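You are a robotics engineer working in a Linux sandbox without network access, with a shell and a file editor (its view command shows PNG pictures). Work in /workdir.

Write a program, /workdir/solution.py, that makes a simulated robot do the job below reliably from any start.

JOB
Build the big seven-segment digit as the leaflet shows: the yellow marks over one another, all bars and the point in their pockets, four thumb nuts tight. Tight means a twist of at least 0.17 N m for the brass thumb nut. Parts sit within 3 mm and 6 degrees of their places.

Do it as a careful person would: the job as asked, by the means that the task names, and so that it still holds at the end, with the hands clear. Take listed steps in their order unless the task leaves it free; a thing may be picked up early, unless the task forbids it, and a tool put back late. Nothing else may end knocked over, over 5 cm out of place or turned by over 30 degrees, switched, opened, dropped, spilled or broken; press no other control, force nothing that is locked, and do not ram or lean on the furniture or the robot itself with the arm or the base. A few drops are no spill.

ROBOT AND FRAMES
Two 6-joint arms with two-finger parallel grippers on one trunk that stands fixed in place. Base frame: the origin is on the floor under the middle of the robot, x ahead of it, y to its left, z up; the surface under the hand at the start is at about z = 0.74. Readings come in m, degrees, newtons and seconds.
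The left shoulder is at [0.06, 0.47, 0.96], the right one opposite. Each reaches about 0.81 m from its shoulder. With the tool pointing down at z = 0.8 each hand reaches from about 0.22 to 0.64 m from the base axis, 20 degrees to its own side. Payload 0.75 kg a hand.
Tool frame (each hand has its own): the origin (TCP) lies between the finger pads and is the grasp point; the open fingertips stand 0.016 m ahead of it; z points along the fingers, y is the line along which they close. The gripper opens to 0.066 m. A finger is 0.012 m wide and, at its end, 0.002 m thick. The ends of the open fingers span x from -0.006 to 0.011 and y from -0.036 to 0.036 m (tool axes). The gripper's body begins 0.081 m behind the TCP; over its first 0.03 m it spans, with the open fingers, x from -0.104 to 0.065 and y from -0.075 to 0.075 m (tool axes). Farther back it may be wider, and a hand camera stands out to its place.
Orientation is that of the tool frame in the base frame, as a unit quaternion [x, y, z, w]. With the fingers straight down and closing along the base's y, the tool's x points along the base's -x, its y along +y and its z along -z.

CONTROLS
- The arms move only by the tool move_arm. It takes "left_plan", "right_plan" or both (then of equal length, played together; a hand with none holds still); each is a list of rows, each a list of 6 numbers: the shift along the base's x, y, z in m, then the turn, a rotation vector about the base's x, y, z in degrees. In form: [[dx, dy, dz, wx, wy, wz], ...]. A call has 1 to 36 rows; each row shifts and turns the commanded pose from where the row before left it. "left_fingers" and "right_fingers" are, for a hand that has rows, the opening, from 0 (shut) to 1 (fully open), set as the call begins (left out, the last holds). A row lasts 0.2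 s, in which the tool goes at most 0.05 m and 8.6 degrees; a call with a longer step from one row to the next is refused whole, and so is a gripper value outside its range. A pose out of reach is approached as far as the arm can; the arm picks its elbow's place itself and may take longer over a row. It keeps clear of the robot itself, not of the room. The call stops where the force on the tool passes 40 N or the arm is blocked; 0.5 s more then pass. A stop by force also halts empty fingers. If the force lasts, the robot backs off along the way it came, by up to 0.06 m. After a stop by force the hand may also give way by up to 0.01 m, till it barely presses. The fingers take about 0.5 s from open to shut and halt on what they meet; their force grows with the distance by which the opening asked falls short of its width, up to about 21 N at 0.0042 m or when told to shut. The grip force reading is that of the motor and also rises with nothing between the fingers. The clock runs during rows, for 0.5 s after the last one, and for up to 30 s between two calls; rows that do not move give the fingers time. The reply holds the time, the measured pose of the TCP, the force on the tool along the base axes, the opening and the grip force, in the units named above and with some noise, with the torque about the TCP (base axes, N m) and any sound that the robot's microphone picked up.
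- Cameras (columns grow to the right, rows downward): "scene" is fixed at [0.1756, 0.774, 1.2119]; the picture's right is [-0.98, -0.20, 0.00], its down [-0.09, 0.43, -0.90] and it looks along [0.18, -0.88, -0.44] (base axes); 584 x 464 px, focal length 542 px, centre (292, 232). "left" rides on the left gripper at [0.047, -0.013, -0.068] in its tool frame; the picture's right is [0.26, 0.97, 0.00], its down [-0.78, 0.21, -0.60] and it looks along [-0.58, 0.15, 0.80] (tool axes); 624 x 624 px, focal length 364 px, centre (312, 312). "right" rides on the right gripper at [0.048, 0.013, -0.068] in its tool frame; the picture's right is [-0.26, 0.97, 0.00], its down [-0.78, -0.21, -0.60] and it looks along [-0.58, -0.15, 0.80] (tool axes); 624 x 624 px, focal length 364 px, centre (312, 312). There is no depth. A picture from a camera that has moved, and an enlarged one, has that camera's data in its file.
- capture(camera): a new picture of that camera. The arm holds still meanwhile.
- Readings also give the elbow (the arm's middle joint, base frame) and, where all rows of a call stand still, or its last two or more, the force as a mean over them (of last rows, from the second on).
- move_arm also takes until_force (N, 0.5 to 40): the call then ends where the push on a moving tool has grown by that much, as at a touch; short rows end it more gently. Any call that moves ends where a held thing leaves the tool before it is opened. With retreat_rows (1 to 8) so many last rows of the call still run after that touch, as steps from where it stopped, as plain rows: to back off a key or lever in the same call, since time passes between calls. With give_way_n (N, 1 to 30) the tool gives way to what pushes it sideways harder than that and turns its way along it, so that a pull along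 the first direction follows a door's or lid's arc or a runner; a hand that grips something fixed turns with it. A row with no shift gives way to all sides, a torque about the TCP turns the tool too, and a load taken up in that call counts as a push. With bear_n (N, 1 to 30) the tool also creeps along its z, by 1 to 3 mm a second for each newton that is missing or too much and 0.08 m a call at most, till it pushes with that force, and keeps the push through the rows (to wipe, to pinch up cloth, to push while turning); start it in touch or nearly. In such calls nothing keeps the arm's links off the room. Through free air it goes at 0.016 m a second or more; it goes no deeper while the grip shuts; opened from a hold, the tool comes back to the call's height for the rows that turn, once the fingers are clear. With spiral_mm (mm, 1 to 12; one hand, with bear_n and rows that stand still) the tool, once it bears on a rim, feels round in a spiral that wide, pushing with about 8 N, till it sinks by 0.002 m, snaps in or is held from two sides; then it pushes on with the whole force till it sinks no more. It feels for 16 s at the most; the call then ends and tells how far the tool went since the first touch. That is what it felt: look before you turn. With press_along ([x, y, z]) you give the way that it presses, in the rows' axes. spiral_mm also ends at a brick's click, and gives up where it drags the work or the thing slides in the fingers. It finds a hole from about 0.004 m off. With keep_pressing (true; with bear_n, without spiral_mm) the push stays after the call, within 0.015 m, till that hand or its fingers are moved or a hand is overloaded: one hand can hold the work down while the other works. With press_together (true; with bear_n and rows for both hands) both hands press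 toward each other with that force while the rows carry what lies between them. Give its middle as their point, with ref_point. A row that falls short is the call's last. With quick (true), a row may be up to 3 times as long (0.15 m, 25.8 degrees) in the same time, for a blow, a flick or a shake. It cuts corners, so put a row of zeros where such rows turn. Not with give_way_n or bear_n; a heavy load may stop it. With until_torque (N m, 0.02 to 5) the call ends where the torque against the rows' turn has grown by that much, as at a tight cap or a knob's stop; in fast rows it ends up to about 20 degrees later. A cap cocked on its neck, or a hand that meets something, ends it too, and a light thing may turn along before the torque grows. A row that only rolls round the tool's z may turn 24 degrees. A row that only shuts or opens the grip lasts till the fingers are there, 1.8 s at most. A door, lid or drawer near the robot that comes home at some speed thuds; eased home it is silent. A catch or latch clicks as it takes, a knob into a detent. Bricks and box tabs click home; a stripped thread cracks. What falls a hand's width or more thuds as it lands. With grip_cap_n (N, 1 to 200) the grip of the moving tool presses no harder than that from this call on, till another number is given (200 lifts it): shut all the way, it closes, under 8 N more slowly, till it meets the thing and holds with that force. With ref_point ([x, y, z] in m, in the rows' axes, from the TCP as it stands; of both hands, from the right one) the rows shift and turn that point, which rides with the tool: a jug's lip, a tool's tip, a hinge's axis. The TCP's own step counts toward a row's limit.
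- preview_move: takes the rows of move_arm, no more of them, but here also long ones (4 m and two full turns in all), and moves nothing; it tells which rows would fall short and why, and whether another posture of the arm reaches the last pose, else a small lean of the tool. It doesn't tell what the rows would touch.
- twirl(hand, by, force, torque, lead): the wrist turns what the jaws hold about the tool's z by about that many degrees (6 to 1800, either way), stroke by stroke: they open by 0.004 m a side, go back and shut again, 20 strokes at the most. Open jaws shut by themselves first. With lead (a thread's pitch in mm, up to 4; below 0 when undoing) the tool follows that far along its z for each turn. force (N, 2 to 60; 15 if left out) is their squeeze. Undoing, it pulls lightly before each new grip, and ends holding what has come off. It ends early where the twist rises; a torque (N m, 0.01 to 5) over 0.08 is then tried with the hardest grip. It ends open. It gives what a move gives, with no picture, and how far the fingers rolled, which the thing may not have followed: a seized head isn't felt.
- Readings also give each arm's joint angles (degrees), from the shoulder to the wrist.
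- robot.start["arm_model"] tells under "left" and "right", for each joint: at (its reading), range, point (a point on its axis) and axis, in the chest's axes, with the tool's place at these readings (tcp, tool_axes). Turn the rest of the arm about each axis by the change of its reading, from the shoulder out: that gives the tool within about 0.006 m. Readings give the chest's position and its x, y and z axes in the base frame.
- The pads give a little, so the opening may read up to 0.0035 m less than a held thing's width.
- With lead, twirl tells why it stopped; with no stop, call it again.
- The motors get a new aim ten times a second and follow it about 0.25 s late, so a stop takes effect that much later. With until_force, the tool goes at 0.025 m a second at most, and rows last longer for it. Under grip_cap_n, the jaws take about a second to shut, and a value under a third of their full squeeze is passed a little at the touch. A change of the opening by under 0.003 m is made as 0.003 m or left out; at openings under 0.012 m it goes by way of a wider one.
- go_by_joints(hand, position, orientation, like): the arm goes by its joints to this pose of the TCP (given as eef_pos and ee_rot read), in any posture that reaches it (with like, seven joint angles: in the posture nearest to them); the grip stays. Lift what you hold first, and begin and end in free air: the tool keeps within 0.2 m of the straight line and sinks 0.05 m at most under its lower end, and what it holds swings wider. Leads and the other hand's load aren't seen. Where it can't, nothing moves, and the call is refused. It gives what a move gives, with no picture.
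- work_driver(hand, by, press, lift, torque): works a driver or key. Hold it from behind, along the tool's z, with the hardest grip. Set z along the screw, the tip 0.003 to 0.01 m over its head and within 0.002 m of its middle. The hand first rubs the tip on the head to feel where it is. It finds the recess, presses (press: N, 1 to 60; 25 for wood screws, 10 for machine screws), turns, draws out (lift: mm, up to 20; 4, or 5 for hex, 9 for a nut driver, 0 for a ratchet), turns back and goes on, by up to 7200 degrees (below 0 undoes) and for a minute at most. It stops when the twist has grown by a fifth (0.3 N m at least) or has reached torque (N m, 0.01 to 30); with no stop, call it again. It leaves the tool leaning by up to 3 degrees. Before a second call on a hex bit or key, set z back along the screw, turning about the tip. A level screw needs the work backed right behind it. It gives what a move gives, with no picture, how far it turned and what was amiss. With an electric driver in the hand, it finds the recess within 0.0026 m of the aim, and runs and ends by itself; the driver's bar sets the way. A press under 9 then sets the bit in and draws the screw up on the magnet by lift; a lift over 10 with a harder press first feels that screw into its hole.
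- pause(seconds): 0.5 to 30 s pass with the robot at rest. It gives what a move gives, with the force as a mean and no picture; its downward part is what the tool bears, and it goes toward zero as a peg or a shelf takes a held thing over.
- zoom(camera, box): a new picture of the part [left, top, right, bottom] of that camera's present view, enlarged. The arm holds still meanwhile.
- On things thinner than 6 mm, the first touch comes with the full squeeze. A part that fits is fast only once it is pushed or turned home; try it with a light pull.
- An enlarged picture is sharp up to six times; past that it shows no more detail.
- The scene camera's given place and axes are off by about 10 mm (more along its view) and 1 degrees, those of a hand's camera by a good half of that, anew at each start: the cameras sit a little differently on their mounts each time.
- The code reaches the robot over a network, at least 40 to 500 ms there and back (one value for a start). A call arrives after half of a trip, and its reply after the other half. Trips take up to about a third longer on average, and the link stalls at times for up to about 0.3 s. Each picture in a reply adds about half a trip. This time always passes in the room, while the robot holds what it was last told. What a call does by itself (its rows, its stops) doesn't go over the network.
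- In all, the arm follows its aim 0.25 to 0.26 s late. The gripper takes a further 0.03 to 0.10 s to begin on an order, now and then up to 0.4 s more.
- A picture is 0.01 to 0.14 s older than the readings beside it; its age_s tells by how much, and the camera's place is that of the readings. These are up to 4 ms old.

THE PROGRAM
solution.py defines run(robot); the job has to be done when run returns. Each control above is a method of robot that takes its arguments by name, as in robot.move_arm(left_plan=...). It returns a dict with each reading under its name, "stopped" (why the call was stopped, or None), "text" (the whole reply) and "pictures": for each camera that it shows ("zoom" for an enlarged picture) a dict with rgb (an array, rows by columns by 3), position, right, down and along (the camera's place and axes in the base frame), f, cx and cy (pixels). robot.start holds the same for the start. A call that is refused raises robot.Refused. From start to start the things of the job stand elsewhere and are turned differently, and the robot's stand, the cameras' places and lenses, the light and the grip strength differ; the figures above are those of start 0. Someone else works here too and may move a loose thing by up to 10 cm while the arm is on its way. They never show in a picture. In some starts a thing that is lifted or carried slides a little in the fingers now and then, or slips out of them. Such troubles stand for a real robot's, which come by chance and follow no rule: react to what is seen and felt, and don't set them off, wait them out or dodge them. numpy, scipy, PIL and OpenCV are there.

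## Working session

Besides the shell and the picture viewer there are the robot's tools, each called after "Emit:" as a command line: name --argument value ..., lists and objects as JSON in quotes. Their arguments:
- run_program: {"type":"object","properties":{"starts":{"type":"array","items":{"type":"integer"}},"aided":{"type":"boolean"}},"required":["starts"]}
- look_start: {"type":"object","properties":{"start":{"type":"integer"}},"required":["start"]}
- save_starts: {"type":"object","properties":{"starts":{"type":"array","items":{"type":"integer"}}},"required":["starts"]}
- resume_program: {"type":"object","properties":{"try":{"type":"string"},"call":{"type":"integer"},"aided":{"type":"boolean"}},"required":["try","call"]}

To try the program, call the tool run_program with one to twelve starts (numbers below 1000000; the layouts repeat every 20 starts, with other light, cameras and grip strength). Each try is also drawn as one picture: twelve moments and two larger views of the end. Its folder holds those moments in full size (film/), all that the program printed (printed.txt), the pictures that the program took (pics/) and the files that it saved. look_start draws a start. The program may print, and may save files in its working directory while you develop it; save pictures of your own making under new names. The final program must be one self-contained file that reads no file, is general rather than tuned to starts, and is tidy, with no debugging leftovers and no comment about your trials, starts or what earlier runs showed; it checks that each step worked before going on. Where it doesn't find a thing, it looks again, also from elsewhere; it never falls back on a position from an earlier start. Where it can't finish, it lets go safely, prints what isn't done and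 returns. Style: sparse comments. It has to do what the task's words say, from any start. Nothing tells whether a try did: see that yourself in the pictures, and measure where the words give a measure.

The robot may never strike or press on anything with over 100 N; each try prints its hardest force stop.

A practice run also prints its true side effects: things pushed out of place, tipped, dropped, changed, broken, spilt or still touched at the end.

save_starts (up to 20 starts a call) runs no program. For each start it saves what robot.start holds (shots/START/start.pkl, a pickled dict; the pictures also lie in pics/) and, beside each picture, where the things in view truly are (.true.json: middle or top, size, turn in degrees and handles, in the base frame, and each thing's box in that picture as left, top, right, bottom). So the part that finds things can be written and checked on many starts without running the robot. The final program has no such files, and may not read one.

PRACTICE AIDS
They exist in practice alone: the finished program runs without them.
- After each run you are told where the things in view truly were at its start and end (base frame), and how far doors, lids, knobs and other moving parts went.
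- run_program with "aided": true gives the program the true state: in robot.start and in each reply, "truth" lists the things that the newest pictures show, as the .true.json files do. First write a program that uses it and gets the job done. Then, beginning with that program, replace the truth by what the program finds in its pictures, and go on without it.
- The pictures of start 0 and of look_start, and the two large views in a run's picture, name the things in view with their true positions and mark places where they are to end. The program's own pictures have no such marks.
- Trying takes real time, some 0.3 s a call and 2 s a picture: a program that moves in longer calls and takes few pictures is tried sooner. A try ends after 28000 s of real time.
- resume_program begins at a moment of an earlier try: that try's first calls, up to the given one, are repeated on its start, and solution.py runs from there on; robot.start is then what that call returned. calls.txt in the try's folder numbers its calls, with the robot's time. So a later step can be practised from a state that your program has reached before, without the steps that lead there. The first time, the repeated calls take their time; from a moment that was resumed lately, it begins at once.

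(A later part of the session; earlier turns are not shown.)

```bash
cd /workdir && cat src/h_parts.py src/i_hand.py
```

```text
def postures(shape):
    """Orientations in which a small part may be found."""
    def around(tilt, axis, span, step):
        return [turn(EZ, yaw) @ turn(axis, tilt) for yaw in range(0, span, step)]
    if shape is SPACER:
        return [np.eye(3)] + around(90, EY, 180, 15) + around(50, EY, 360, 30)
    if shape is NUT:
        return [rotation for tilt in (0, 180) for rotation in around(tilt, EY, 30, 10)] + [
            rotation for tilt in (27, 42, 56, 88) for rotation in around(tilt, EY, 360, 24)]
    if shape is POINT:
        return [np.eye(3), turn(EY, 180)] + around(85, EY, 360, 20)
    return around(0, EX, 180, 8) + around(180, EX, 180, 12) + around(88, EX, 360, 12) + around(45, EX, 360, 12)


def resting(shape, rotation, middle, floor):
    """The pose with the shape's middle over this place and its lowest corner on the floor."""
    lowest = ((shape.corners - shape.middle) @ rotation[2]).min()
    return frame(np.r_[middle[:2], floor - lowest] - rotation @ shape.middle, rotation)


def standing_out(light, length):
    """How much brighter each pixel is than the brightest streak of this length that runs through it."""
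    size, background = int(length) | 1, np.zeros_like(light)
    for heading in np.arange(12) * np.pi / 12:
        end = np.array([np.cos(heading), np.sin(heading)]) * (size // 2)
        streak = cv2.line(np.zeros((size, size), np.uint8), *[(size // 2 + side * end).round().astype(int) for side in (1, -1)], 1)
        background = np.maximum(background, cv2.morphologyEx(light, cv2.MORPH_OPEN, streak))
    return np.log((light + 8) / (background + 8))


class PaintMap:
    """A picture's likeness to one paint, at a coarse scale, for matching silhouettes."""
    BORDER = 120

    def __init__(self, picture, paint):
        distance = norm(picture.on_level(picture.size * (0.5, 0.4), TRAY) - picture.eye)
        self.picture, self.zoom = picture, min(1.0, 1500 * min(distance, 0.4) / picture.focal)
        small = cv2.resize(picture.rgb, None, fx=self.zoom, fy=self.zoom, interpolation=cv2.INTER_AREA)
        small, metre = cv2.GaussianBlur(small, (3, 3), 0.6), picture.focal * self.zoom / min(distance, 0.4)
        alike = likeness(small, paint)
        if paint == PALE:
            _, labels, sizes, _ = cv2.connectedComponentsWithStats((alike > 0.5).astype(np.uint8))
            large = cv2.dilate(((sizes[:, 2:4].max(1) > 0.06 * metre)[labels] & (labels > 0)).astype(np.uint8), None)
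            alike = np.where(large, alike * ramp(standing_out(small.mean(2), 0.036 * metre), 0.04, 0.14), alike)
        self.map = np.pad(alike, self.BORDER).astype(np.float32)
        for outline in cv2.findContours((self.map > 0.5).astype(np.uint8), cv2.RETR_LIST, cv2.CHAIN_APPROX_NONE)[0]:
            if 0 < cv2.contourArea(outline, True) < (0.011 * metre) ** 2:
                cv2.fillPoly(self.map, [outline], 1)

    def pixels(self, points):
        return (self.picture.project(points) + 0.5) * self.zoom - 0.5 + self.BORDER

    def source(self, pixels):
        return (np.asarray(pixels) - self.BORDER + 0.5) / self.zoom - 0.5

    def outlines(self, hulls, pose):
        return [cv2.convexHull(self.pixels(apply(pose, hull)).clip(-9e3, 9e3).astype(np.float32))[:, 0] for hull in hulls]

    def match(self, shape, pose, slack=0):
        """How well the silhouette covers paint and only paint, and the pose moved to where it does so best."""
        outlines = self.outlines(shape.hulls, pose)
        low = np.concatenate(outlines).min(0).astype(int) - 4
        mask = np.zeros(np.minimum(np.concatenate(outlines).max(0).astype(int) + 6 - low, 200)[::-1], np.uint8)
        for outline in outlines:
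            cv2.fillConvexPoly(mask, ((outline - low) * 8).astype(np.int32), 1, shift=3)
        (left, top), (height, width) = low - slack, np.array(mask.shape) + 2 * slack
        window = self.map[max(top, 0):top + height, max(left, 0):left + width]
        if window.shape != (height, width):
            return 0.0, pose
        rim = cv2.dilate(mask, np.ones((7, 7), np.uint8)) - cv2.dilate(mask, np.ones((3, 3), np.uint8))
        template = (mask / max(mask.sum(), 1) - 0.8 * rim / max(rim.sum(), 1)).astype(np.float32)
        _, score, _, where = cv2.minMaxLoc(cv2.matchTemplate(window, template, cv2.TM_CCORR))
        middle = apply(pose, shape.middle)
        return score, moved(pose, self.picture.on_level(self.source(self.pixels(middle) + where - slack), middle[2]) - middle)

    def erase(self, hulls, pose):
        if self.picture.local(apply(pose, np.concatenate(hulls)))[:, 2].min() > 0.01:
            for outline in self.outlines(hulls, pose):
                cv2.fillConvexPoly(self.map, outline.round().astype(np.int32), 0)
                cv2.polylines(self.map, [outline.round().astype(np.int32)], True, 0, 4)


def fit_resting(world, shape, pictures, guess, leeway, others=()):
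    """Fits a part that lies on something: its lowest corner stays at the height that it has in the guess."""
    floor, flat = apply(guess, shape.corners)[:, 2].min(), abs(guess[2, 2]) > 0.995
    fit, tilt = None, 0.3 if flat else 10
    for reaches in ((leeway, leeway * 0.6, 0.8), (0.8, 0.4, 0.25)):
        fit = Fit(shape, pictures, guess, (6, 6, 0.5, tilt, tilt, 12), reaches, others, start=fit and fit.pose)
        guess = resting(shape, (guess if flat else fit.pose)[:3, :3], apply(fit.pose, shape.middle), floor)
    if shape in (SPACER, POINT):
        x, y, _ = fit.pose[:3, 2]
        heading = yaw_of(guess) if flat else math.degrees(math.atan2(y, x))
        fit.pose[:3, :3] = guess[:3, :3] if flat else turn(EZ, heading) @ turn(EY, tilt_of(fit.pose))
    corners = apply(fit.pose, shape.corners)
    inset = apply(fit.pose, shape.middle + 0.75 * (shape.corners - shape.middle))
    fit.afloat = abs((corners[:, 2] - world.floor(inset)).min())
    return fit


def identify(world, paints, shapes, pixel):
    """The best fit of any of these shapes, in any posture, around a pixel."""
    picture, best = paints.picture, None
    spot = picture.on_level(pixel, TRAY + 0.012)
    spot = picture.on_level(pixel, world.floor(spot) + 0.012)
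    for floor in set(world.floor(spot + raised(circle(0, 0, 16, 6), 0)).round(3)):
        guesses = []
        for shape in shapes:
            for rotation in postures(shape):
                guess = resting(shape, rotation, spot, floor)
                middle = apply(guess, shape.middle)
                guess = moved(guess, picture.on_level(pixel, middle[2]) - middle)
                guesses.append((*paints.match(shape, guess, 24 if shape is BAR else 10), shape))
        guesses = sorted((entry for entry in guesses if entry[0] > 0.3), key=lambda entry: -entry[0])
        upright = [entry for entry in guesses if entry[1][2, 2] > 0.99][:3]
        if SPACER in shapes:
            upright.append((0, frame(picture.on_level(pixel, floor + SPACER.height) - EZ * SPACER.height), SPACER))
        for _, guess, shape in upright + [entry for entry in guesses[:8] if entry[1][2, 2] < 0.99]:
            fit = fit_resting(world, shape, [picture], guess, 2.5)
            fit.cover = paints.match(shape, fit.pose)[0]
            fit.merit = fit.support + 0.6 * fit.cover + 0.04 * (guess[2, 2] > 0.99) - 0.15 * ramp(fit.afloat, 0.003, 0.008)
            if best is None or fit.merit > best.merit:
                best = fit
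    return best


def parts_in(world, picture, shapes):
    """Fits of the loose small parts of these shapes, all of one paint, that the picture shows whole."""
    paints, found = PaintMap(picture, shapes[0].paint), []
    for thing in world.things:
        if thing.seat is not None and thing.shape in shapes:
            paints.erase(thing.shape.hulls, thing.pose)
        elif thing.shape in PLATES and BAR not in shapes:
            paints.erase([thing.shape.points[thing.shape.paints == GOLD]], thing.pose)
            if SPACER in shapes and thing.shape is not REFLECTOR:
                paints.erase(thing.shape.hulls[1:], thing.pose)
    tried = np.zeros(paints.map.shape, np.uint8)
    for _ in range(60):
        solid = cv2.morphologyEx((paints.map > 0.5).astype(np.uint8), cv2.MORPH_CLOSE, np.ones((3, 3), np.uint8))
        solid = cv2.morphologyEx(solid, cv2.MORPH_OPEN, np.ones((5, 5), np.uint8))
        _, thickness, _, pixel = cv2.minMaxLoc(cv2.distanceTransform(solid, cv2.DIST_L2, 3) * (tried == 0))
        if thickness < 2:
            break
        labels = cv2.connectedComponents(solid)[1]
        blob = labels == labels[pixel[::-1]]
        spot = picture.on_level(paints.source(pixel), TRAY + 0.012)
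        pixel_size = picture.local(spot)[2] / picture.focal / paints.zoom
        x, y, _ = apply(inv(world.base), spot)
        sprawls = np.ptp(np.argwhere(blob), axis=0).max() * pixel_size > (0.16 if BAR in shapes else 0.07)
        if sprawls or not (-0.24 < x < (0.16 if -0.15 < y < 0.33 else 0.24) and -0.47 < y < 0.5):
            tried[blob] = 1
            continue
        cv2.circle(tried, pixel, int(np.clip(0.011 / pixel_size, 3, 60)), 1, -1)
        fit = identify(world, paints, shapes, paints.source(pixel)) if thickness * pixel_size > 0.003 else None
        if fit and fit.support > 0.55 and fit.cover > (0.3 if fit.shape is SPACER and fit.support > 0.65 else 0.5) and fit.matches > 25:
            paints.erase(fit.shape.hulls, fit.pose)
            if in_view(picture, fit, 1.5 if fit.shape is POINT else 1.05):
                found.append(fit)
    return found


def in_view(picture, thing, swell, others=()):
    """Whether the picture shows the whole of a thing's place, swollen by this factor."""
    shape = thing.shape
    return picture.shows(apply(thing.pose, shape.middle + swell * (shape.cloud[::5] - shape.middle)), others).all()


LEVERS = (0.05, 0.05, 0.02)
FINGER_TINT, BASE_TINT = (0.09, 0.2), (0.03, 0.05)


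def valid(q):
    return np.isfinite(q).all(-1)


@functools.lru_cache(None)
def orientations(yaws, pitches, rolls=(0,)):
    return np.array([frame(rotation=pointing(*angles)) for angles in itertools.product(yaws, pitches, rolls)])


class Hand(Arm):
    """An arm with its camera and its load, moving among the things of the world."""

    def __init__(self, robot, side, world):
        super().__init__(robot, side)
        self.world, self.lens = world, robot.start['pictures'][side]
        self.held, self.grip, self.origin, self.parked, self.calibrated = None, None, None, False, False
        self.gains = np.ones(3)
        self.balance(self.placed(self.lens).finger_colour(), FINGER_TINT, 0.8)

    def balance(self, colour, usual, share=1.0):
        """Takes out the camera's colour cast, judged by a surface whose usual tint is known."""
        warm, dry = share * (np.array(tint(colour)) - usual)
        self.gains = self.gains * np.exp([-warm, 0, dry])

    def placed(self, data, q=None, width=None):
        """The picture with its camera at the place that the calibration gives."""
        q = self.refined(self.q, camera_pose(data) @ inv(self.nominal_mount), 2e-4) if q is None else q
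        tool, width = self.pose_at(q), self.width if width is None else width
        picture = Picture(data, self.gains, tool @ self.mount, [moved_planes(tool, planes) for planes in finger_solids(round(width, 4))])
        picture.q, picture.data, picture.tool, picture.width = q, data, tool, width
        return picture

    def snap(self, middle=None, radius=0.0):
        """A picture; with a middle, an enlarged one of what lies within the radius."""
        whole = self.placed(self.lens, self.q)
        half = 1e3 if middle is None else max(52, radius * whole.focal / max(whole.local(middle)[2], 0.01))
        if half > 0.4 * whole.size.min():
            data = self.robot.capture(camera=self.side)['pictures'][self.side]
        else:
            pixel = np.clip(whole.project(middle), half, whole.size - half)
            data = self.robot.zoom(camera=self.side, box=np.r_[pixel - half, pixel + half].round().astype(int).tolist())['pictures']['zoom']
        note(side=self.side, q=self.q, width=self.width, things=describe(self.world), held=self.held and (self.held.shape.name, self.grip))  #dbg
        return self.placed(data)

    def outline(self):
        load = []
        if self.held:
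            (x0, y0, z0), (x1, y1, z1) = self.held.shape.corners.min(0) / MM, self.held.shape.corners.max(0) / MM
            load = [apply(self.grip, block(x0, x1, y0, y1, z0, z1))]
        return Outline(self.width, load)

    def travel(self, q):
        """Goes to these joint positions on the lowest path that is free."""
        if not valid(q):
            raise Trouble('the ' + self.side + ' arm cannot reach that far')
        room = self.world.gauge(self.outline(), self.held) if self.world.things else lambda pose: 1
        needed = min(0.018, room(self.pose) - 2 * MM, room(self.pose_at(q)) - 2 * MM)
        detours = [[end - np.radians(lift) * np.eye(6)[1] for end in (self.q, q)] for lift in (0, 4, 8, 13, 20)]
        tucked = [np.r_[end[0], np.radians([-8, 98]), end[3:]] for end in (self.q, q)]
        best = None
        for stops in detours + [[detours[2][0], *tucked, detours[2][1]]]:
            path = [self.q, *stops, q]
            least = min(room(self.pose_at(between)) for a, b in itertools.pairwise(path)
                        for between in np.linspace(a, b, 2 + int(np.abs(b - a) @ (40, 40, 30, 15, 15, 9))))
            if best is None or least > best[0]:
                best = least, [b for a, b in itertools.pairwise(path) if norm(b - a) > 1e-6]
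            if least > needed:
                break
        if best[0] < min(needed, 0.004):
            raise Trouble('no free path for the ' + self.side + ' hand')
        self.parked = False
        self.through(best[1], 0.75 if self.held else 1)

    def open_wide(self):
        if self.width < FULL_OPENING - 0.004:
            self.fingers(FULL_OPENING)

    def park(self):
        if not self.parked:
            self.travel(self.solve(frame((0.25, 0.45 * self.sign, 1.0), pointing(0))))
            self.parked = True
        if not self.synced:
            self.synchronise()

    def lift(self, height):
        """Goes straight up, as far as the arm reaches."""
        rises = np.linspace(0, height, 2 + int(max(height, 0) / 0.008))[1:]
        path = list(itertools.takewhile(valid, self.solve(np.array([moved(self.pose, EZ * rise) for rise in rises]))))
        if path and height > 0:
            self.through(path)

    def viewpoints(self, target, distance, turned):
        """Joint positions from which the camera sees the target past the fingers, and how obliquely."""
        sight = unit([-0.29, 0.075 * self.sign, 0.95])
        poses = moved(turned @ frame(-self.mount[:3, 3] - distance * sight), target)
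        q, oblique = self.solve(poses), np.degrees(np.arccos(-turned[:, 2, :3] @ sight))
        keep = valid(q) & (q[:, 2] > 0.55) & (np.abs(q[:, 5]) < 2.7) & (oblique < 44)
        return q[keep], oblique[keep]

    def look(self, target, distance, radius=None, unlike=None):
        """A picture of the target from above, or None; with `unlike`, from another side than that eye's."""
        q, oblique = self.viewpoints(target, distance, orientations(range(-180, 180, 15), range(-40, 41, 10), (-15, 0, 15)))
        cost = np.abs(q - self.q) @ (1, 1, 1, 0.6, 0.6, 0.3) + (oblique / 20) ** 2
        if unlike is not None:
            cost += [8 * ramp(angle((self.pose_at(one) @ self.mount)[:3, 3] - target, unlike - target), 35, 10) for one in q]
        room = self.world.gauge(self.outline(), self.held)
        for one in q[np.argsort(cost)[:60]]:
            if room(self.pose_at(one)) > 0.015:
                self.travel(one)
                return self.snap() if radius is None else self.snap(target, radius)
        return None

    def error(self, goal, at):
        return gap(goal @ frame(at), self.pose @ frame(at))

    def height(self, goal, at):
        return -self.error(goal, at)[2]

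    def sink(self, goal, at, height, tolerance, levers=LEVERS, touching=False):
        """Lowers the tool's point `at` along the goal's vertical, to this height over it; False if it is held up."""
        push = 0.0
        for step in range(45):
            error = self.error(goal, at)
            above, aside = -error[2] - height, norm(error[:2]) + levers[2] * abs(error[5]) / 2
            note(err=error.copy(), lag=push, phase='touch' if touching else 'sink')  #dbg
            if above < 0.8 * MM and (aside < tolerance + step * 3e-5 or above < -2 * MM):
                return True
            feed = np.clip((0.9 if touching else 0.6) * above, 1.5 * MM, 15 * MM)
            feed *= above > 0.8 * MM and aside < tolerance + 0.2 * above + step * 3e-5
            care = 1 if above < 0.012 else 0.4
            self.nudge(np.r_[error[:2], -feed, error[3:]], at, levers, push * (feed > 0), care, touching)
            progress = self.error(goal, at)[2] - error[2]
            if feed and progress < 0.5 * feed and (self.force[2] > 6 or push > 3.5 * MM):
                note(err=self.error(goal, at), lag=push, phase='held')  #dbg
                return False
            if feed:
                push = push + MM if progress < 0.5 * feed else max(0.0, push - 0.5 * progress)
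        return False

    def settle(self, goal, at, tolerance):
        for _ in range(4):
            error = self.error(goal, at)
            if norm(error[:3] * (1, 1, 0.7)) < tolerance:
                break
            self.nudge(error, at, LEVERS, care=0.5)

    def ease(self, goal, at, rise, levers):
        """Takes the load off what holds it up, and back over the goal."""
        error = self.error(goal, at)
        self.nudge(np.r_[error[:2], rise, error[3:]], at, levers, touching=True)

    def pass_rim(self, goal, at, height, spread, levers, attempts):
        """Gets the load past a rim that it may meet at this height, by setting it down at one spot after another."""
        for attempt in attempts:
            aim = moved(goal, turn(EZ, 137.5 * attempt) @ EX * spread * math.sqrt(max(attempt - 1, 0)))
            self.sink(aim, at, height + 2 * MM, 0.7 * MM, levers)
            if self.sink(aim, at, height - 5 * MM, 3 * MM, levers, True) or self.height(aim, at) < height - 2.4 * MM:
                return True
            error = self.error(aim, at)  #dbg
            self.ease(aim, at, 3 * MM, levers)
            print(f'[{(-error[2] - height) * 1e3:.1f} {error[0] * 1e3:.1f},{error[1] * 1e3:.1f}]', end='')  #dbg
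        return False
```

```bash
cd /workdir && cat src/j_plan.py src/k_sight.py
```

```text
HOVER = 0.05
PINCH_POINT = EZ * 9 * MM
AROUND = range(0, 360, 30)
# Per shape: the point between the pads, the headings along which they close, the width, and a surcharge.
GRIPS = {
    SPACER: [((0, 0, 10), AROUND, 15, 0)],
    NUT: [((0, 0, 9.5), AROUND, 24.1, 0)],
    POINT: [((0, 0, 16.5), AROUND, 14, 0)],
    BAR: [((0, 0, 16.5), (90, 270), 14, 0), ((9, 0, 16.5), (90, 270), 14, 1), ((-9, 0, 16.5), (90, 270), 14, 1),
          ((0, 0, 16), (0, 180), 52, 5)],
    BOARD: [((CHIP_X, 0, 9), (0, 180), 14, 0), ((CHIP_X, 0, 9), (90, 270), 26, 5)],
    REFLECTOR: [((0, 0, 5.5), (0, 180), 22, 0)],
}


@functools.lru_cache(None)
def grasps(shape):
    """All tool poses on a shape, in its frame, with their widths and surcharges."""
    rows = [(frame(np.array(point) * MM, pointing(heading - 90, pitch)) @ frame(EZ * 2.5 * MM - FINGERTIP), width * MM, extra)
            for point, headings, width, extra in GRIPS[shape] for heading in headings for pitch in np.arange(-180, 180, 7.5)]
    return tuple(np.array(column) for column in zip(*rows))


def strain(hand, poses, rise=HOVER):
    """How awkward these tool poses are for a hand; infinite where it cannot come down to them."""
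    cost = np.full(poses.shape[:-2], np.inf)
    steep = poses[..., 2, 2] < -0.59
    q, above = hand.solve(poses[steep]), hand.solve(moved(poses[steep], EZ * rise))
    edge = np.degrees(np.minimum(np.minimum(q, above) - LOWEST, HIGHEST - np.maximum(q, above)))
    tilt = np.degrees(np.arccos(np.clip(-poses[steep][:, 2, 2], -1, 1)))
    total = (tilt / 32) ** 2 + (np.clip(1 - edge / (10, 10, 26, 20, 12, 15), 0, 1) ** 2).sum(1) * 3
    cost[steep] = np.where(edge.min(1) > 3, total, np.inf)
    return cost


class Plan:
    def __init__(self, cost, hand, grasp, width, goal):
        self.cost, self.hand, self.grasp, self.width, self.goal, self.final = cost, hand, grasp, width, goal, False


def plan_carry(hands, world, thing, goals, surcharges, rise, whim):
    """The easiest way for one hand to take a thing to one of the goals without touching anything else, or None.

    A whim above zero shuffles the options, so that a way that has failed is not tried over and over.
    """
    poses, widths, extras = grasps(thing.shape)
    holders = [hand for hand in hands if hand.held is thing]
    if holders:
        hands, poses, widths, extras = holders, inv(holders[0].grip)[None], [holders[0].width + MM], 0
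    chance, options = np.random.default_rng(whim), []
    surcharges = surcharges + min(whim, 4) * chance.random(len(goals))
    for number, hand in enumerate(hands):
        pick = (np.zeros(1) if holders else strain(hand, thing.pose @ poses)) + extras + min(whim, 4) * chance.random(len(poses))
        usable = np.flatnonzero(np.isfinite(pick))
        total = pick[usable] + strain(hand, goals[:, None] @ poses[usable], rise) + surcharges[:, None]
        goal, grasp = np.nonzero(np.isfinite(total))
        options.append(np.c_[total[goal, grasp], np.full(len(goal), number), usable[grasp], goal])
    options = np.concatenate(options)
    gauges, known, best = {}, {}, None

    def crowding(pose, width, *but):
        key = (pose.round(4) + 0.0).tobytes(), width, but
        if key not in known:
            if key[1:] not in gauges:
                gauges[key[1:]] = world.gauge(Outline(min(width + 0.011, FULL_OPENING)), *but)
            room = gauges[key[1:]](moved(pose, EZ * 2.5 * MM))
            known[key] = ramp(room, 5 * MM, 2.5 * MM) + 20 * ramp(room, 2.5 * MM, 0) if room > 0.5 * MM else np.inf
        return known[key]

    for cost, *indices in options[np.argsort(options[:, 0])[:30000]]:
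        if (best and cost >= best.cost) or len(known) > 900:
            break
        number, grasp, goal = map(int, indices)
        cost += 0 if holders else crowding(thing.pose @ poses[grasp], widths[grasp])
        cost += crowding(goals[goal] @ poses[grasp], widths[grasp], thing) if np.isfinite(cost) else 0
        if cost < (best.cost if best else np.inf):
            best = Plan(cost, hands[number], poses[grasp], widths[grasp], goals[goal])
    return best


def effort(hands, shape, starts, goals, surcharges, rise):
    """For each start, the least strain of carrying a shape on to a goal."""
    poses, _, extras = grasps(shape)
    least = np.full(len(starts), np.inf)
    for hand in hands:
        place = (strain(hand, goals[:, None] @ poses, rise) + surcharges[:, None]).min(0) + extras
        usable = np.isfinite(place)
        if usable.any():
            least = np.minimum(least, (strain(hand, starts[:, None] @ poses[usable]) + place[usable]).min(1))
    return least


def turned(pose, yaws):
    return np.array([pose @ frame(rotation=turn(EZ, yaw)) for yaw in yaws])


def variants(shape, pose):
    """The poses in which a shape looks the same as in this one."""
    if shape in PLATES:
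        return pose[None]
    poses = turned(pose, (0, 180) if shape is BAR else range(0, 360, 15))
    return np.r_[poses, poses @ frame(EZ * shape.height, turn(EY, 180))] if shape is SPACER else poses


def plate_places(world, plate):
    """Where a plate can be put down: around its place in the kit, with a surcharge for going off it."""
    side, cloud = 1 if plate.shape is BOARD else -1, world.cloud(plate)
    places, surcharges = [], []
    for x, y, yaw in itertools.product((0, -13, -26, 13), (0, -13, -24), (0, -7, 7)):
        place = world.base @ frame(np.array([x, (155 + y) * side, 8 * (side > 0)]) * MM, turn(EZ, yaw))
        hindrance = (np.abs(apply(inv(place), cloud))[:, :2] < PLATE_HALF + 4 * MM).all(1).any()
        places += list(turned(place, (0, 180)))
        surcharges += [math.hypot(x, y, 2 * yaw) / 25 + 80 * hindrance] * 2
    return np.array(places), np.array(surcharges)


def free_spots(world, thing):
    """Level, free spots on the tray or on a plate that lies firmly, and their surcharges."""
    grid = [(x, y) for x in (-108, -40, 0, 40, 108) for y in (*range(92, 360, 40), *range(-92, -300, -40))]
    spots = [(spot, 0) for spot in apply(world.base, raised(np.array(grid), 0))]
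    for plate in world.all(BASE, BOARD):
        if tilt_of(plate.pose) < 1.5 and (plate.seat is None or world.topmost.shape is BASE):
            tops = apply(plate.pose, raised(np.array([(28, 0), (0, 42), (0, -42), (-50, 42), (-50, -42)]), plate.shape.top / MM))
            spots += [(spot, 0.5 if plate.shape is BOARD else 4) for spot in tops]
    others = np.r_[world.cloud(thing), apply(world.base, RAILS)]
    footprint = raised(circle(0, 0, thing.shape.radius / MM + 3, 12), 0)
    return [(spot, extra + 6 * world.failures_near(spot, 0.03) + norm(spot - thing.middle)) for spot, extra in spots
            if np.abs(world.floor(spot + footprint) - spot[2]).max() < 2 * MM
            and np.linalg.norm((others[others[:, 2] > spot[2] + 0.003] - spot)[:, :2], axis=1).min() > thing.shape.radius + 0.01]


def part_places(world, thing, grip):
    """Where a small part can be put down: upright and, if need be, on its side and on its head."""
    shape, spots = thing.shape, free_spots(world, thing)
    tilt = tilt_of(thing.pose) if grip is None else angle(grip[:3, 2], -EZ)
    level = np.cross(thing.pose[2, :3], EZ) if grip is None else grip[1, :3]
    roll = 0 if shape is BAR else max(AROUND, key=lambda yaw: level @ turn(EZ, yaw)[:, 0])
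    stages = [[np.eye(3), turn(EX, 180)] if shape is SPACER else [np.eye(3)],
              [turn(EX, side) @ turn(EZ, -roll) for side in (90, -90)], [turn(EX, 180)]]
    for rotations in stages[:1 + (tilt > 25) + (tilt > 120 and shape is not SPACER)] if spots else ():
        places = [resting(shape, turn(EZ, yaw) @ rotation, spot, spot[2])
                  for spot, _ in spots for rotation in rotations for yaw in AROUND]
        yield np.array(places), np.repeat([extra for _, extra in spots], len(places) // len(spots))


def plan_relay(hands, world, thing, goal, rise, whim):
    """A way to a place where the thing can be gripped anew, and from which its goal is easier to reach."""
    goals, grip = variants(thing.shape, goal), next((hand.grip for hand in hands if hand.held is thing), None)
    places, costs, extras, worth = np.zeros((0, 4, 4)), [], [], np.zeros(len(goals))
    for stage, surcharges in [plate_places(world, thing)] if thing.shape in PLATES else part_places(world, thing, grip):
        aims = goals, worth
        onward = 2.5 + surcharges + np.minimum(effort(hands, thing.shape, stage, *aims, rise), 100)
        best = np.argsort(onward)[:96]
        goals, worth = np.r_[goals, stage[best]], np.r_[worth, onward[best]]
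        places, costs, extras = np.r_[places, stage], np.r_[costs, onward], np.r_[extras, 2.5 + surcharges]
    checked = []
    while len(places) and len(checked) < 10:
        plan = plan_carry(hands, world, thing, places, costs, HOVER, whim)
        if not plan:
            break
        there, later = Thing(thing.shape, plan.goal), World()
        later.things = [there] + [other for other in world.things if other is not thing]
        onward = plan_carry(hands, later, there, *aims, rise, 0)
        unlike = np.abs(places - plan.goal)
        chosen = unlike.sum((1, 2)).argmin()
        hitch = max(extras[chosen] + (onward.cost if onward else 90) - costs[chosen], 0)
        plan.cost += hitch
        checked.append(plan)
        if hitch < 1:
            break
        costs[(unlike[:, :3, 3].max(1) < 0.008) & (unlike[:, :3, :3].max((1, 2)) < (0.1 if thing.shape in PLATES else 0.6))] += hitch
    return min(checked, key=lambda plan: plan.cost, default=None)


def plan_next(hands, world, thing, goal, rise, whim):
    """The next leg of a thing's way to its goal, or None; `final` tells whether it ends there."""
    goals = variants(thing.shape, goal)
    direct = plan_carry(hands, world, thing, goals, np.zeros(len(goals)), rise, whim)
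    if direct:
        direct.final = True
    relay = None if direct and direct.cost < 3.5 else plan_relay(hands, world, thing, goal, rise, whim)
    return min((plan for plan in (direct, relay) if plan and plan.cost < 80), key=lambda plan: plan.cost, default=None)


def turning_poses(centre, pitch, yaws):
    """Tool poses that pinch a point and swing around the vertical through it."""
    return np.array([frame(centre, pointing(yaw, pitch)) @ frame(-PINCH_POINT) for yaw in yaws])


class Strokes:
    """A hand's clockwise sweep around a nut, from the first to the last heading; short strokes end at the finish."""

    def __init__(self, hand, pitch, first, last, finish):
        self.hand, self.pitch, self.first, self.last, self.finish = hand, pitch, first, last, finish
        self.play = np.array([PLAY, PLAY])

    def next(self, free, firm):
        """The first and last heading of a stroke, with so many degrees to go that are sure to be free."""
        end, span = (self.last, free) if free > 60 else (self.finish, 30 if firm or abs(self.pitch) > 25 else 60)
        return end + (min(span, self.first - end) + 0.1) // 15 * 15, end


def plan_strokes(hands, world, nut, centre, opening, whim):
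    room, chance, best = world.gauge(Outline(opening), nut), np.random.default_rng(whim), (np.inf, None)
    for hand, pitch in itertools.product(hands, np.arange(-52.5, 53, 7.5)):
        x, y, _ = centre - hand.shoulder
        outward, sweep = math.degrees(math.atan2(y, x)), 150 if pitch == 0 else 60
        yaws = outward + np.arange(sweep, -sweep - 1, -7.5)
        poses = turning_poses(centre, pitch, yaws)
        strains = strain(hand, poses, 0.035)
        free = [np.isfinite(cost) and room(pose) > 2 * MM for cost, pose in zip(strains, poses)]
        for usable, run in itertools.groupby(range(len(yaws)), free.__getitem__):
            run = list(run)
            if usable and len(run) > 4:
                finish = min(yaws[run[4:]], key=lambda yaw: abs(yaw - outward + 7))
                cost = 60 / (len(run) - 1) + strains[run].mean() + abs(finish - outward) / 15 + min(whim, 3) * chance.random()
                if cost < best[0]:
                    best = cost, Strokes(hand, pitch, yaws[run[0]], yaws[run[-1]], finish)
    return best[1]


GROUPS = ((SPACER,), (NUT,), (BAR, POINT))
LOOKOUTS = [(-0.08, 0.32), (0.08, 0.32), (0, 0.41)]
SEARCH_GRID = [(x, y, 0) for x in (-0.08, 0.06, 0.18) for y in (-0.41, -0.28, -0.14, 0, 0.14, 0.28, 0.41)]


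def kin(shape):
    return next((shapes for shapes in GROUPS if shape in shapes), (shape,))


def levelled(pose, z):
    return frame(np.r_[pose[:2, 3], z], turn(EZ, yaw_of(pose)))


class Workplace:
    """Both hands and what they know of the work."""

    def __init__(self, robot):
        self.robot, self.world = robot, World()
        self.hands = [Hand(robot, side, self.world) for side in ('left', 'right')]

    def use(self, hand):
        for other in self.hands:
            if other is not hand:
                other.park()
        return hand

    def nearest_hands(self, point):
        return sorted(self.hands, key=lambda hand: norm(hand.shoulder - point))

    def first_views(self):
        for hand in self.hands:
            yield hand.placed(hand.lens)
        for x, y in itertools.product((0.42, 0.3, 0.52), (0, 0.12, -0.12, 0.25, -0.25)):
            hand = self.use(self.nearest_hands(np.array([x, y + MM, TRAY]))[0])
            q, oblique = hand.viewpoints(np.array([x, y, TRAY]), 0.37, orientations(range(-60, 61, 20), range(-20, 11, 10)))
            if len(q):
                hand.travel(q[np.argmax(oblique)])
                yield hand.snap()

    def find_base(self):
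        for picture in self.first_views():
            fit = plates_in(picture, (BASE,), (-0.036, -0.012, 0.012, 0.036, 0.06)).get(BASE)
            if fit:
                self.world.things.append(Thing(BASE, levelled(fit.pose, TRAY)))
                self.world.things[0].seat = np.eye(4)
                return
        raise Trouble('the base is nowhere to be seen')

    def varied_views(self, hand):
        """Joint positions that show the plates, each as unlike those before as can be."""
        room, turned = self.world.gauge(hand.outline()), orientations(range(-180, 180, 30), (-30, 0, 30), (-25, 0, 25))
        targets = apply(self.world.base, [(0, 0, 0.01), (0, 0.12 * hand.sign, 0.01)])
        views = np.array([q for target in targets for q in hand.viewpoints(target, 0.25, turned)[0]
                          if hand.pose_at(q)[2, 3] > 0.885 and room(hand.pose_at(q)) > 0.028])
        scaled = views * (1, 2, 1.5, 1.5, 1.5, 0.6)
        chosen = [np.argmin(np.abs(views[:, 3:] - (0, 1.2, 0)).sum(1))]
        while len(chosen) < 16:
            chosen.append(np.argmax(np.min([np.linalg.norm(scaled - scaled[k], axis=1) for k in chosen], axis=0)))
        return views[chosen]

    def calibrate(self, hand):
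        """Learns how the arm and its camera differ from their readings, from pictures of the plates."""
        views, pictures, sightings = self.varied_views(self.use(hand)), [], []
        second = hand is not self.hands[0]
        plates = {thing.shape: thing.pose for thing in self.world.all(*PLATES) if second}
        for batch in (views[:8], views[8:12], views[12:]):
            for q in sorted(batch, key=lambda q: q[5]):
                hand.travel(q)
                pictures.append(hand.snap())
                for shape, fit in plates_in(pictures[-1], PLATES).items():
                    sightings.append(Sighting(pictures[-1], fit))
                    plates.setdefault(shape, fit.pose)
            if BASE not in plates or len({id(sighting.q) for sighting in sightings}) < 6:
                continue
            misfit = calibrate(hand, sightings, plates, second, False)
            for reaches in (COARSE[1:], FINE):
                views_now = [hand.placed(picture.data, picture.q, picture.width) for picture in pictures]
                fits = [(picture, Fit(shape, [picture], pose, (5, 5, 5, 1.5, 1.5, 1.5), reaches))
                        for picture in views_now for shape, pose in plates.items()]
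                refined = [Sighting(picture, fit) for picture, fit in fits if fit.support > 0.6 and fit.matches > 70]
                misfit = calibrate(hand, refined, plates, second, True) if len(refined) > 7 else [99]
            print('calibration', hand.side, len(misfit), np.median(misfit).round(1), np.max(misfit).round(1))  #dbg
            if np.median(misfit) < 3:
                self.world.things = [Thing(shape, pose) for shape, pose in plates.items()] + self.world.loose(SPACER, NUT, BAR, POINT)
                self.world.all(BASE)[0].seat = np.eye(4)
                face = apply(self.world.base, raised(circle(0, 0, 35), 12))
                hand.balance(np.median(np.concatenate([picture.colours_at(face) for picture in views_now]), axis=0), BASE_TINT)
                return
        raise Trouble('the ' + hand.side + ' camera could not be calibrated')

    def plate_in(self, picture, shape):
        """A plate's pose, found by its mark or else near where it was; None if the picture does not show it."""
        marked = list(plates_in(picture, (shape,)).values())
        for guess in marked + self.world.all(shape):
            fit = Fit(shape, [picture], guess.pose, (6, 6, 4, 2, 2, 3), COARSE[1:], self.world.solids(*self.world.all(shape)))
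            if fit.support > 0.7 and fit.matches > 70:
                return fit.pose
        return None

    def observe(self, picture, groups=GROUPS):
        """Brings the list of loose things up to date with a picture."""
        world = self.world
        carried = [hand.held for hand in self.hands]
        for shapes in groups:
            if shapes[0] in PLATES:
                found = [Thing(shapes[0], pose) for pose in [self.plate_in(picture, shapes[0])] if pose is not None]
            else:
                found = [Thing(fit.shape, fit.pose) for fit in parts_in(world, picture, shapes)]
            for old in world.loose(*shapes):
                replaced = any(new.shape in PLATES or norm(new.middle - old.middle) < 0.012 for new in found)
                if old not in carried and (replaced or in_view(picture, old, 1.6, world.solids(old))):
                    world.forget(old)
            world.things += found

    def look(self, target, distance, radius=None, hands=None, unlike=None):
        for hand in hands or self.nearest_hands(target):
            if not hand.held:
                hand.open_wide()
            picture = self.use(hand).look(target, distance, radius, unlike)
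            if picture:
                return picture
        return None

    def survey(self, hand):
        for x, y in LOOKOUTS:
            picture = self.look(apply(self.world.base, (x, y * hand.sign, 0)), 0.29, hands=[hand])
            if picture:
                self.observe(picture)

    def search(self, shape, near, wanted, views):
        """Looks around a place, and ever farther from it, till so many loose things of this shape are known."""
        spots = [near] + sorted(apply(self.world.base, SEARCH_GRID), key=lambda spot: norm(spot - near))
        for spot, distance in [(spot, distance) for distance in (0.28, 0.19) for spot in spots][:views]:
            if len(self.world.loose(shape)) >= wanted:
                return
            picture = self.look(spot, distance)
            if picture:
                self.observe(picture, [kin(shape)])

    def check_base(self, picture):
        """Measures the place of what is built so far; tells whether the picture showed enough of it."""
        world, plate = self.world, self.world.topmost
        others = world.solids(*[thing for thing in world.all(*PLATES, SPACER) if thing.seat is not None and plate.shape is not BASE], plate)
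        guess = levelled(world.base, TRAY) @ plate.seat
        fit = Fit(plate.shape, [picture], guess, (1.5, 1.5, 0.4, 0.15, 0.15, 0.4), FINE, others)
        if 0 < fit.support < 0.7:
            wider = Fit(plate.shape, [picture], guess, (5, 5, 0.4, 0.15, 0.15, 1.5), COARSE[1:] + FINE[1:], others)
            fit = wider if wider.support > max(fit.support + 0.12, 0.7) else fit
        print(f'base s{fit.support:.2f} n{fit.matches:.0f}', E6(gap(fit.pose, plate.pose)), end=' ')  #dbg
        if fit.support > 0.6 and fit.matches > 25:
            world.put_base(fit.pose @ inv(plate.seat))
            return True
        if fit.support < 0.4 and fit.matches > 80 * fit.support > 0:
            raise Trouble('the base has moved')
        return False

    def relocate_base(self):
        """Finds what is built so far anew; tells whether it did."""
        plate = self.world.topmost
        for distance in (0.26, 0.33, 0.2):
            picture = self.look(plate.middle, distance)
            pose = picture and self.plate_in(picture, plate.shape)
            if pose is not None:
                self.world.put_base(levelled(pose @ inv(plate.seat), TRAY))
                self.check_base(picture)
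                return True
        return False

    def prepare(self):
        for hand in self.hands:
            hand.synchronise()
        if not self.world.things:
            self.find_base()
        for hand in self.hands:
            if not hand.calibrated:
                self.calibrate(hand)
                hand.calibrated = True
            self.survey(hand)
```

```bash
cd /workdir && cat src/l_carry.py src/m_nuts.py
```

```text
# Per shape: the rims that it may meet, as heights over its seat, and how far apart it tries them.
RIMS = {SPACER: [(56, 0.6), (42.7, 0.25)], BOARD: [(36, 0.6), (22.7, 0.25)], REFLECTOR: [(33.6, 0.6), (20.3, 0.25)],
        BAR: [(10, 0.6)], POINT: [(10, 0.6)], NUT: [(7.5, 0.6)]}
SHAPE_LEVERS = {BAR: (0.04, 0.04, 0.03), BOARD: (0.06, 0.1, 0.1), REFLECTOR: (0.06, 0.1, 0.1)}


def hover_of(shape):
    return (RIMS[shape][0][0] + 24) * MM


class Carrier(Workplace):
    """Picks things up and puts them down."""

    def examine(self, thing):
        """Looks closely at a thing's place; gives the thing as it lies now, with the picture."""
        large = thing.shape in PLATES
        picture = self.look(thing.middle, 0.26) if large else self.look(thing.middle, 0.15, 0.06)
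        if picture:
            self.observe(picture, [kin(thing.shape)])
        self.world.forget(thing)
        near = [other for other in self.world.loose(thing.shape) if large or norm(other.middle - thing.middle) < 0.015]
        if not near:
            raise Trouble('the ' + thing.shape.name + ' is not where it was')
        return near[0], picture

    def pick(self, thing, plan, earlier):
        hand, shape = self.use(plan.hand), thing.shape
        hand.open_wide()
        hand.travel(hand.solve(moved(thing.pose @ plan.grasp, EZ * HOVER)))
        picture = hand.snap(thing.middle, shape.radius + 0.015)
        others = self.world.solids(thing)
        fit = Fit(shape, [picture], thing.pose, (2, 2, 1, 1, 1, 2), FINE, others)
        print(f'pick s{fit.support:.2f}', E6(gap(fit.pose, thing.pose)), end=' ')  #dbg
        if fit.support < 0.5 or norm(gap(fit.pose, thing.pose)[:3]) > 0.005:
            self.world.forget(thing)
            raise Trouble('the ' + shape.name + ' has moved')
        thing.pose = Fit(shape, [picture, earlier], thing.pose, (2, 2, 1.5, 0.5, 0.5, 2), FINE[1:], others).pose
        hand.fingers(plan.width + 0.012)
        goal = thing.pose @ plan.grasp
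        hand.sink(goal, FINGERTIP, 0.0, 1.2 * MM)
        print('err', E6(hand.error(goal, FINGERTIP)), end=' ')  #dbg
        if hand.height(goal, FINGERTIP) > 3.5 * MM:
            raise Trouble('the fingers met something above the ' + shape.name)
        hand.fingers(0)
        print(f'w{hand.width * 1e3:.1f}/{hand.squeeze:.0f}')  #dbg
        if abs(hand.width + MM - plan.width) > 0.003:
            raise Trouble('the ' + shape.name + ' was missed')
        grip, pinched = inv(hand.pose) @ thing.pose, apply(plan.grasp, FINGERTIP)
        rotation = aligning(grip[:3, :3] @ plan.grasp[:3, 1], EY) @ grip[:3, :3]
        hand.held, hand.grip = thing, frame(apply(grip, pinched) * (1, 0, 1) - rotation @ pinched, rotation)
        hand.origin = hand.pose
        hand.lift(HOVER)
        if shape in PLATES:
            self.check_grip(hand)

    def check_grip(self, hand):
        """Measures how the load sits in the fingers, where it may have slid or swung; gives the picture."""
        thing = hand.held
        if hand.width < 0.006:
            raise Trouble('the ' + thing.shape.name + ' slipped out')
        picture, others = hand.snap(), self.world.solids(thing)
        tool = picture.tool

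        def attempt(slide, swing):
            pivot = tool @ frame(FINGERTIP - EZ * 3 * MM)
            guess = moved(pivot @ frame(rotation=turn(EY, swing)) @ inv(pivot) @ tool @ hand.grip, -EZ * slide * MM)
            return Fit(thing.shape, [picture], guess, (1, 0.5, 1, 1, 1.2, 1), FINE, others, tool[:3, :3])
        fit = attempt(0, 0)
        for doubtful, swings in ((0.75, (-12, -6, 0, 6, 12)), (0.6, (-40, -30, -20, 20, 30, 40))):
            if fit.support < doubtful:
                other = max((attempt(slide, swing) for slide in (-4, 0, 3, 6) for swing in swings), key=lambda fit: fit.support)
                fit = other if other.support > max(fit.support + 0.15, 0.6) else fit
        print(f'  grip s{fit.support:.2f} n{fit.matches:.0f}', E6(gap(inv(tool) @ fit.pose, hand.grip)), end=' ')  #dbg
        hand.grip, thing.pose = inv(tool) @ fit.pose, fit.pose
        return picture

    def aim(self, hand, seat):
        """The tool pose that puts the load on its seat, and the middle of the load's underside in the tool's frame."""
        goal, shape = self.world.base @ seat @ inv(hand.grip), hand.held.shape
        depth = -((shape.corners - shape.middle) @ seat[2, :3]).min()
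        return goal, apply(hand.grip, shape.middle) - goal[2, :3] * depth

    def lower(self, hand, seat, rims, attempt):
        """Takes the load down to its seat, past these rims; tells whether it got there."""
        thing = hand.held
        levers, large = SHAPE_LEVERS.get(thing.shape, LEVERS), thing.shape in PLATES
        for height, spread in rims:
            if not hand.pass_rim(*self.aim(hand, seat), height * MM, spread * MM, levers, range(4 * attempt, 4 * attempt + 8)):
                return False
            print('|', end='')  #dbg
            if large:
                before = hand.grip
                self.check_grip(hand)
                if norm(gap(hand.grip, before)[3:]) > np.radians(1.2):
                    return False
        goal, at = self.aim(hand, seat)
        if rims:
            hand.sink(goal, at, 0.012, 3 * MM, levers, True)
        else:
            hand.sink(goal, at, 0.004, 1.2 * MM, levers)
        for _ in range(4):
            if hand.sink(goal, at, 0.0005, 3 * MM, levers, True) or hand.height(goal, at) < 3 * MM or not rims:
                break
            hand.ease(goal, at, 1.5 * MM, levers)
            print('~', end='')  #dbg
        print('in', E6(hand.error(goal, at)), end='')  #dbg
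        if rims and thing.shape is SPACER:
            return hand.height(goal, at) < 0.02
        self.check_grip(hand)
        error = hand.error(*self.aim(hand, seat))
        print('off', E6(error), end=' ')  #dbg
        return -error[2] < 3.2 * MM and norm(error[:2]) < 3.5 * MM and norm(error[3:5]) < np.radians(1.5 if large else 9)

    def release(self, hand, rise):
        hand.held.pose = hand.pose @ hand.grip
        hand.fingers(hand.width + 0.012)
        hand.held = None
        hand.lift(rise)

    def deliver(self, plan):
        """Brings the load to the plan's goal and lets go of it there."""
        hand, world, thing = plan.hand, self.world, plan.hand.held
        seat, rims = inv(world.base) @ plan.goal, RIMS[thing.shape] if plan.final else []
        hover = hover_of(thing.shape) if plan.final else 0.04
        for attempt in range(3 if plan.final else 2):
            hand.travel(hand.solve(moved(self.aim(hand, seat)[0], EZ * hover)))
            picture = self.check_grip(hand)
            if plan.final:
                self.check_base(picture)
            goal, at = self.aim(hand, seat)
            slid = gap(inv(hand.grip), plan.grasp)
            if norm(slid[:3]) > 0.005 or norm(slid[3:]) > 0.15:
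                if not np.isfinite(strain(hand, goal[None])[0]) or world.gauge(Outline(hand.width + 0.012), thing)(goal) < -MM:
                    raise Trouble('the ' + thing.shape.name + ' has slid too far in the fingers')
            if self.lower(hand, seat, rims, attempt):
                thing.seat = seat if plan.final else None
                self.release(hand, hover if thing.shape is SPACER else HOVER)
                world.put_base(world.base)
                return
            print('\n  again', end='')  #dbg
            hand.lift(hover - hand.height(goal, at))
        world.failures.append(plan.goal[:3, 3])
        raise Trouble('the ' + thing.shape.name + ' does not go down')

    def put_back(self, hand):
        """Sets the load down where it was taken from or, if there is no way back, right below."""
        goal = hand.origin
        try:
            hand.travel(hand.solve(moved(goal, EZ * HOVER)))
        except Trouble:
            goal = moved(hand.pose, EZ * (goal[2, 3] - hand.pose[2, 3]))
        with contextlib.suppress(Trouble):
            hand.sink(goal, FINGERTIP, 0.0, 2 * MM)
        self.release(hand, HOVER)


NUT_SEAT, THREAD_TOP, THREAD_PITCH = 0.0545, 0.0605, 0.001
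SURELY_FREE, SNUG, AMPLE, UTMOST = np.array([5.3, 6.1, 6.9, 9]) * 360
PINCH, STROKE_OPENING = 0.008, 0.04
FIRM_TWIST, FIRM_STROKES = 0.2, 3


def turning_done(nut):
    """The most that a nut at this height can have been turned, in degrees."""
    return max(THREAD_TOP + 1.3 * MM - nut.seat[2, 3], 0) / THREAD_PITCH * 360


def turning_left(nut):
    """About how far a nut at this height has still to be turned, in degrees."""
    return (nut.seat[2, 3] - NUT_SEAT) / THREAD_PITCH * 360


class Tightener(Carrier):
    """Screws nuts down, stroke by stroke; a leaning hand swings around the stud."""

    def sight_nut(self, nut, picture):
        """Measures a nut's height on its stud and follows the tray if that has crept; tells how well the nut was seen."""
        others = self.world.solids(nut)
        fit = max((Fit(NUT, [picture], guess, (1, 1, 1, 0.3, 0.3, 8), FINE, others) for guess in turned(nut.pose, (0, 10, 20))),
                  key=lambda fit: fit.support)
        print(f'nut s{fit.support:.2f}', (gap(fit.pose, nut.pose)[:3] * 1e3).round(1), f'z{(fit.pose[2, 3] - TRAY) * 1e3:.1f}', end=' ')  #dbg
        if fit.support > 0.5:
            shift = gap(fit.pose, nut.pose)[:3]
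            nut.seat = moved(nut.seat, shift * EZ)
            self.world.put_base(moved(self.world.base, shift * (1, 1, 0)))
            if turning_left(nut) < 360:
                nut.enough = min(nut.enough, max(nut.turned + turning_left(nut) + 400, AMPLE))
        return fit.support

    def swing(self, strokes, nut, start, end, opening=None):
        """Swings the hand around the nut from one heading to another; gives the joint positions on the way."""
        yaws = np.linspace(start, end, 2 + int(abs(end - start) / (6.1 if strokes.pitch else 7.1)))
        way = strokes.hand.solve(turning_poses(apply(nut.pose, EZ * PINCH), strokes.pitch, yaws))
        strokes.hand.through(way[1:], 3, strokes.play, opening)
        return way

    def swing_back(self, strokes, nut, start, end):
        """Swings with open fingers, and learns from it how far the arm's joints stay behind."""
        way = self.swing(strokes, nut, start, end, STROKE_OPENING)
        for joint, (step, short) in enumerate(zip(way[-1, :3] - way[-2, :3], way[-1] - strokes.hand.q)):
            if abs(step) > np.radians(0.15):
                entry = int(step > 0), joint
                strokes.play[entry] = np.clip(strokes.play[entry] + 0.6 * short * np.sign(step), 0, np.radians(2))

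    def stroke(self, strokes, nut, start, end):
        """Grips and turns; tells whether the nut held against it, by its twist or by forcing the hand aside."""
        hand, centre = strokes.hand, apply(nut.pose, EZ * PINCH)
        print(E6(hand.error(turning_poses(centre, strokes.pitch, [start])[0], PINCH_POINT)), end=' ')  #dbg
        hand.settle(turning_poses(centre, strokes.pitch, [start])[0], PINCH_POINT, 2.5 * MM)
        hand.fingers(0)
        if abs(hand.width - 0.023) > 0.003:
            raise Trouble('the nut was missed')
        before = apply(hand.pose, PINCH_POINT)
        nut.turned += start - end
        nut.seat[2, 3] = max(nut.seat[2, 3] - (start - end) / 360 * THREAD_PITCH, min(nut.seat[2, 3], NUT_SEAT))
        self.world.put_base(self.world.base)
        self.swing(strokes, nut, start, end)
        twist = hand.torque[2] + np.cross(hand.pose[:3, 3] - centre, hand.force)[2]
        aside = norm((apply(hand.pose, PINCH_POINT) - before)[:2])
        print(f'tw {twist:.2f} as {aside * 1e3:.1f} w{hand.width * 1e3:.1f}', E6(hand.error(turning_poses(centre, strokes.pitch, [end])[0], PINCH_POINT)), hand.force, np.degrees(strokes.play[[1, 0], [1, 2]]), end=' ')  #dbg
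        if hand.width < 0.019:
            raise Trouble('the fingers slipped off the nut')
        return twist > FIRM_TWIST or aside > 3.5 * MM

    def run_down(self, strokes, nut):
        """Turns till the nut holds against several strokes or, where that is not felt, well past the thread's end."""
        firm, yaw, sighted, best_seen = 0, strokes.finish, nut.turned, 0
        while nut.turned < (SNUG if firm >= FIRM_STROKES else min(nut.enough, UTMOST)):
            free = min(SURELY_FREE - nut.turned, turning_left(nut) + 180)
            start, end = strokes.next(free, firm)
            print('\n  ', round(nut.turned), end=' ')  #dbg
            self.swing_back(strokes, nut, yaw, start)
            if nut.turned - sighted >= (200 if free > 60 else 120) or firm:
                seen, sighted = self.sight_nut(nut, strokes.hand.snap()), nut.turned
                print([(x['yaw'], x['centre'][2]) for x in LOG[-1][2].get('truth', []) if 'nut' in x['name'] and norm(np.array(x['centre']) - nut.middle) < .03], end='')  #dbg
                best_seen = max(best_seen, seen)
                if seen < 0.68 * best_seen:
                    raise Trouble('the nut has moved with the tray')
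            held = self.stroke(strokes, nut, start, end) and free <= 60
            firm, yaw = max(firm + (1 if held else -1), 0), end
        print('firm', firm)  #dbg

    def tighten(self, nut, whim):
        low = apply(self.world.base, np.r_[nut.seat[:2, 3], NUT_SEAT + PINCH])
        strokes = plan_strokes(self.hands, self.world, nut, low, STROKE_OPENING, whim)
        if not strokes:
            raise Trouble('no hand can turn the nut')
        hand = self.use(strokes.hand)
        print('\nstrokes', hand.side, strokes.pitch, round(strokes.first - strokes.last), round(strokes.finish - strokes.last), f'c{len(LOG) + BASECALL[0]}', (self.world.base[:2, 3] * 1e3).round(1), round(yaw_of(self.world.base), 1))  #dbg
        hand.fingers(STROKE_OPENING)
        hand.travel(hand.solve(turning_poses(low + EZ * 0.035, strokes.pitch, [strokes.finish])[0]))
        picture = hand.snap()
        self.check_base(picture)
        if self.sight_nut(nut, picture) < 0.5:
            raise Trouble('the nut is not on its stud')
        hand.sink(turning_poses(apply(nut.pose, EZ * PINCH), strokes.pitch, [strokes.finish])[0], PINCH_POINT, 0.0, 1.5 * MM)
        self.run_down(strokes, nut)
        hand.fingers(STROKE_OPENING)
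        hand.lift(0.04)
        picture = hand.snap()
        self.sight_nut(nut, picture)
        nut.tight = turning_left(nut) < 3 * 360
        if not nut.tight:
            nut.turned, nut.enough = turning_done(nut), np.inf
            raise Trouble('the nut has not run down its thread')
        if not self.check_base(picture):
            self.relocate_base()
```

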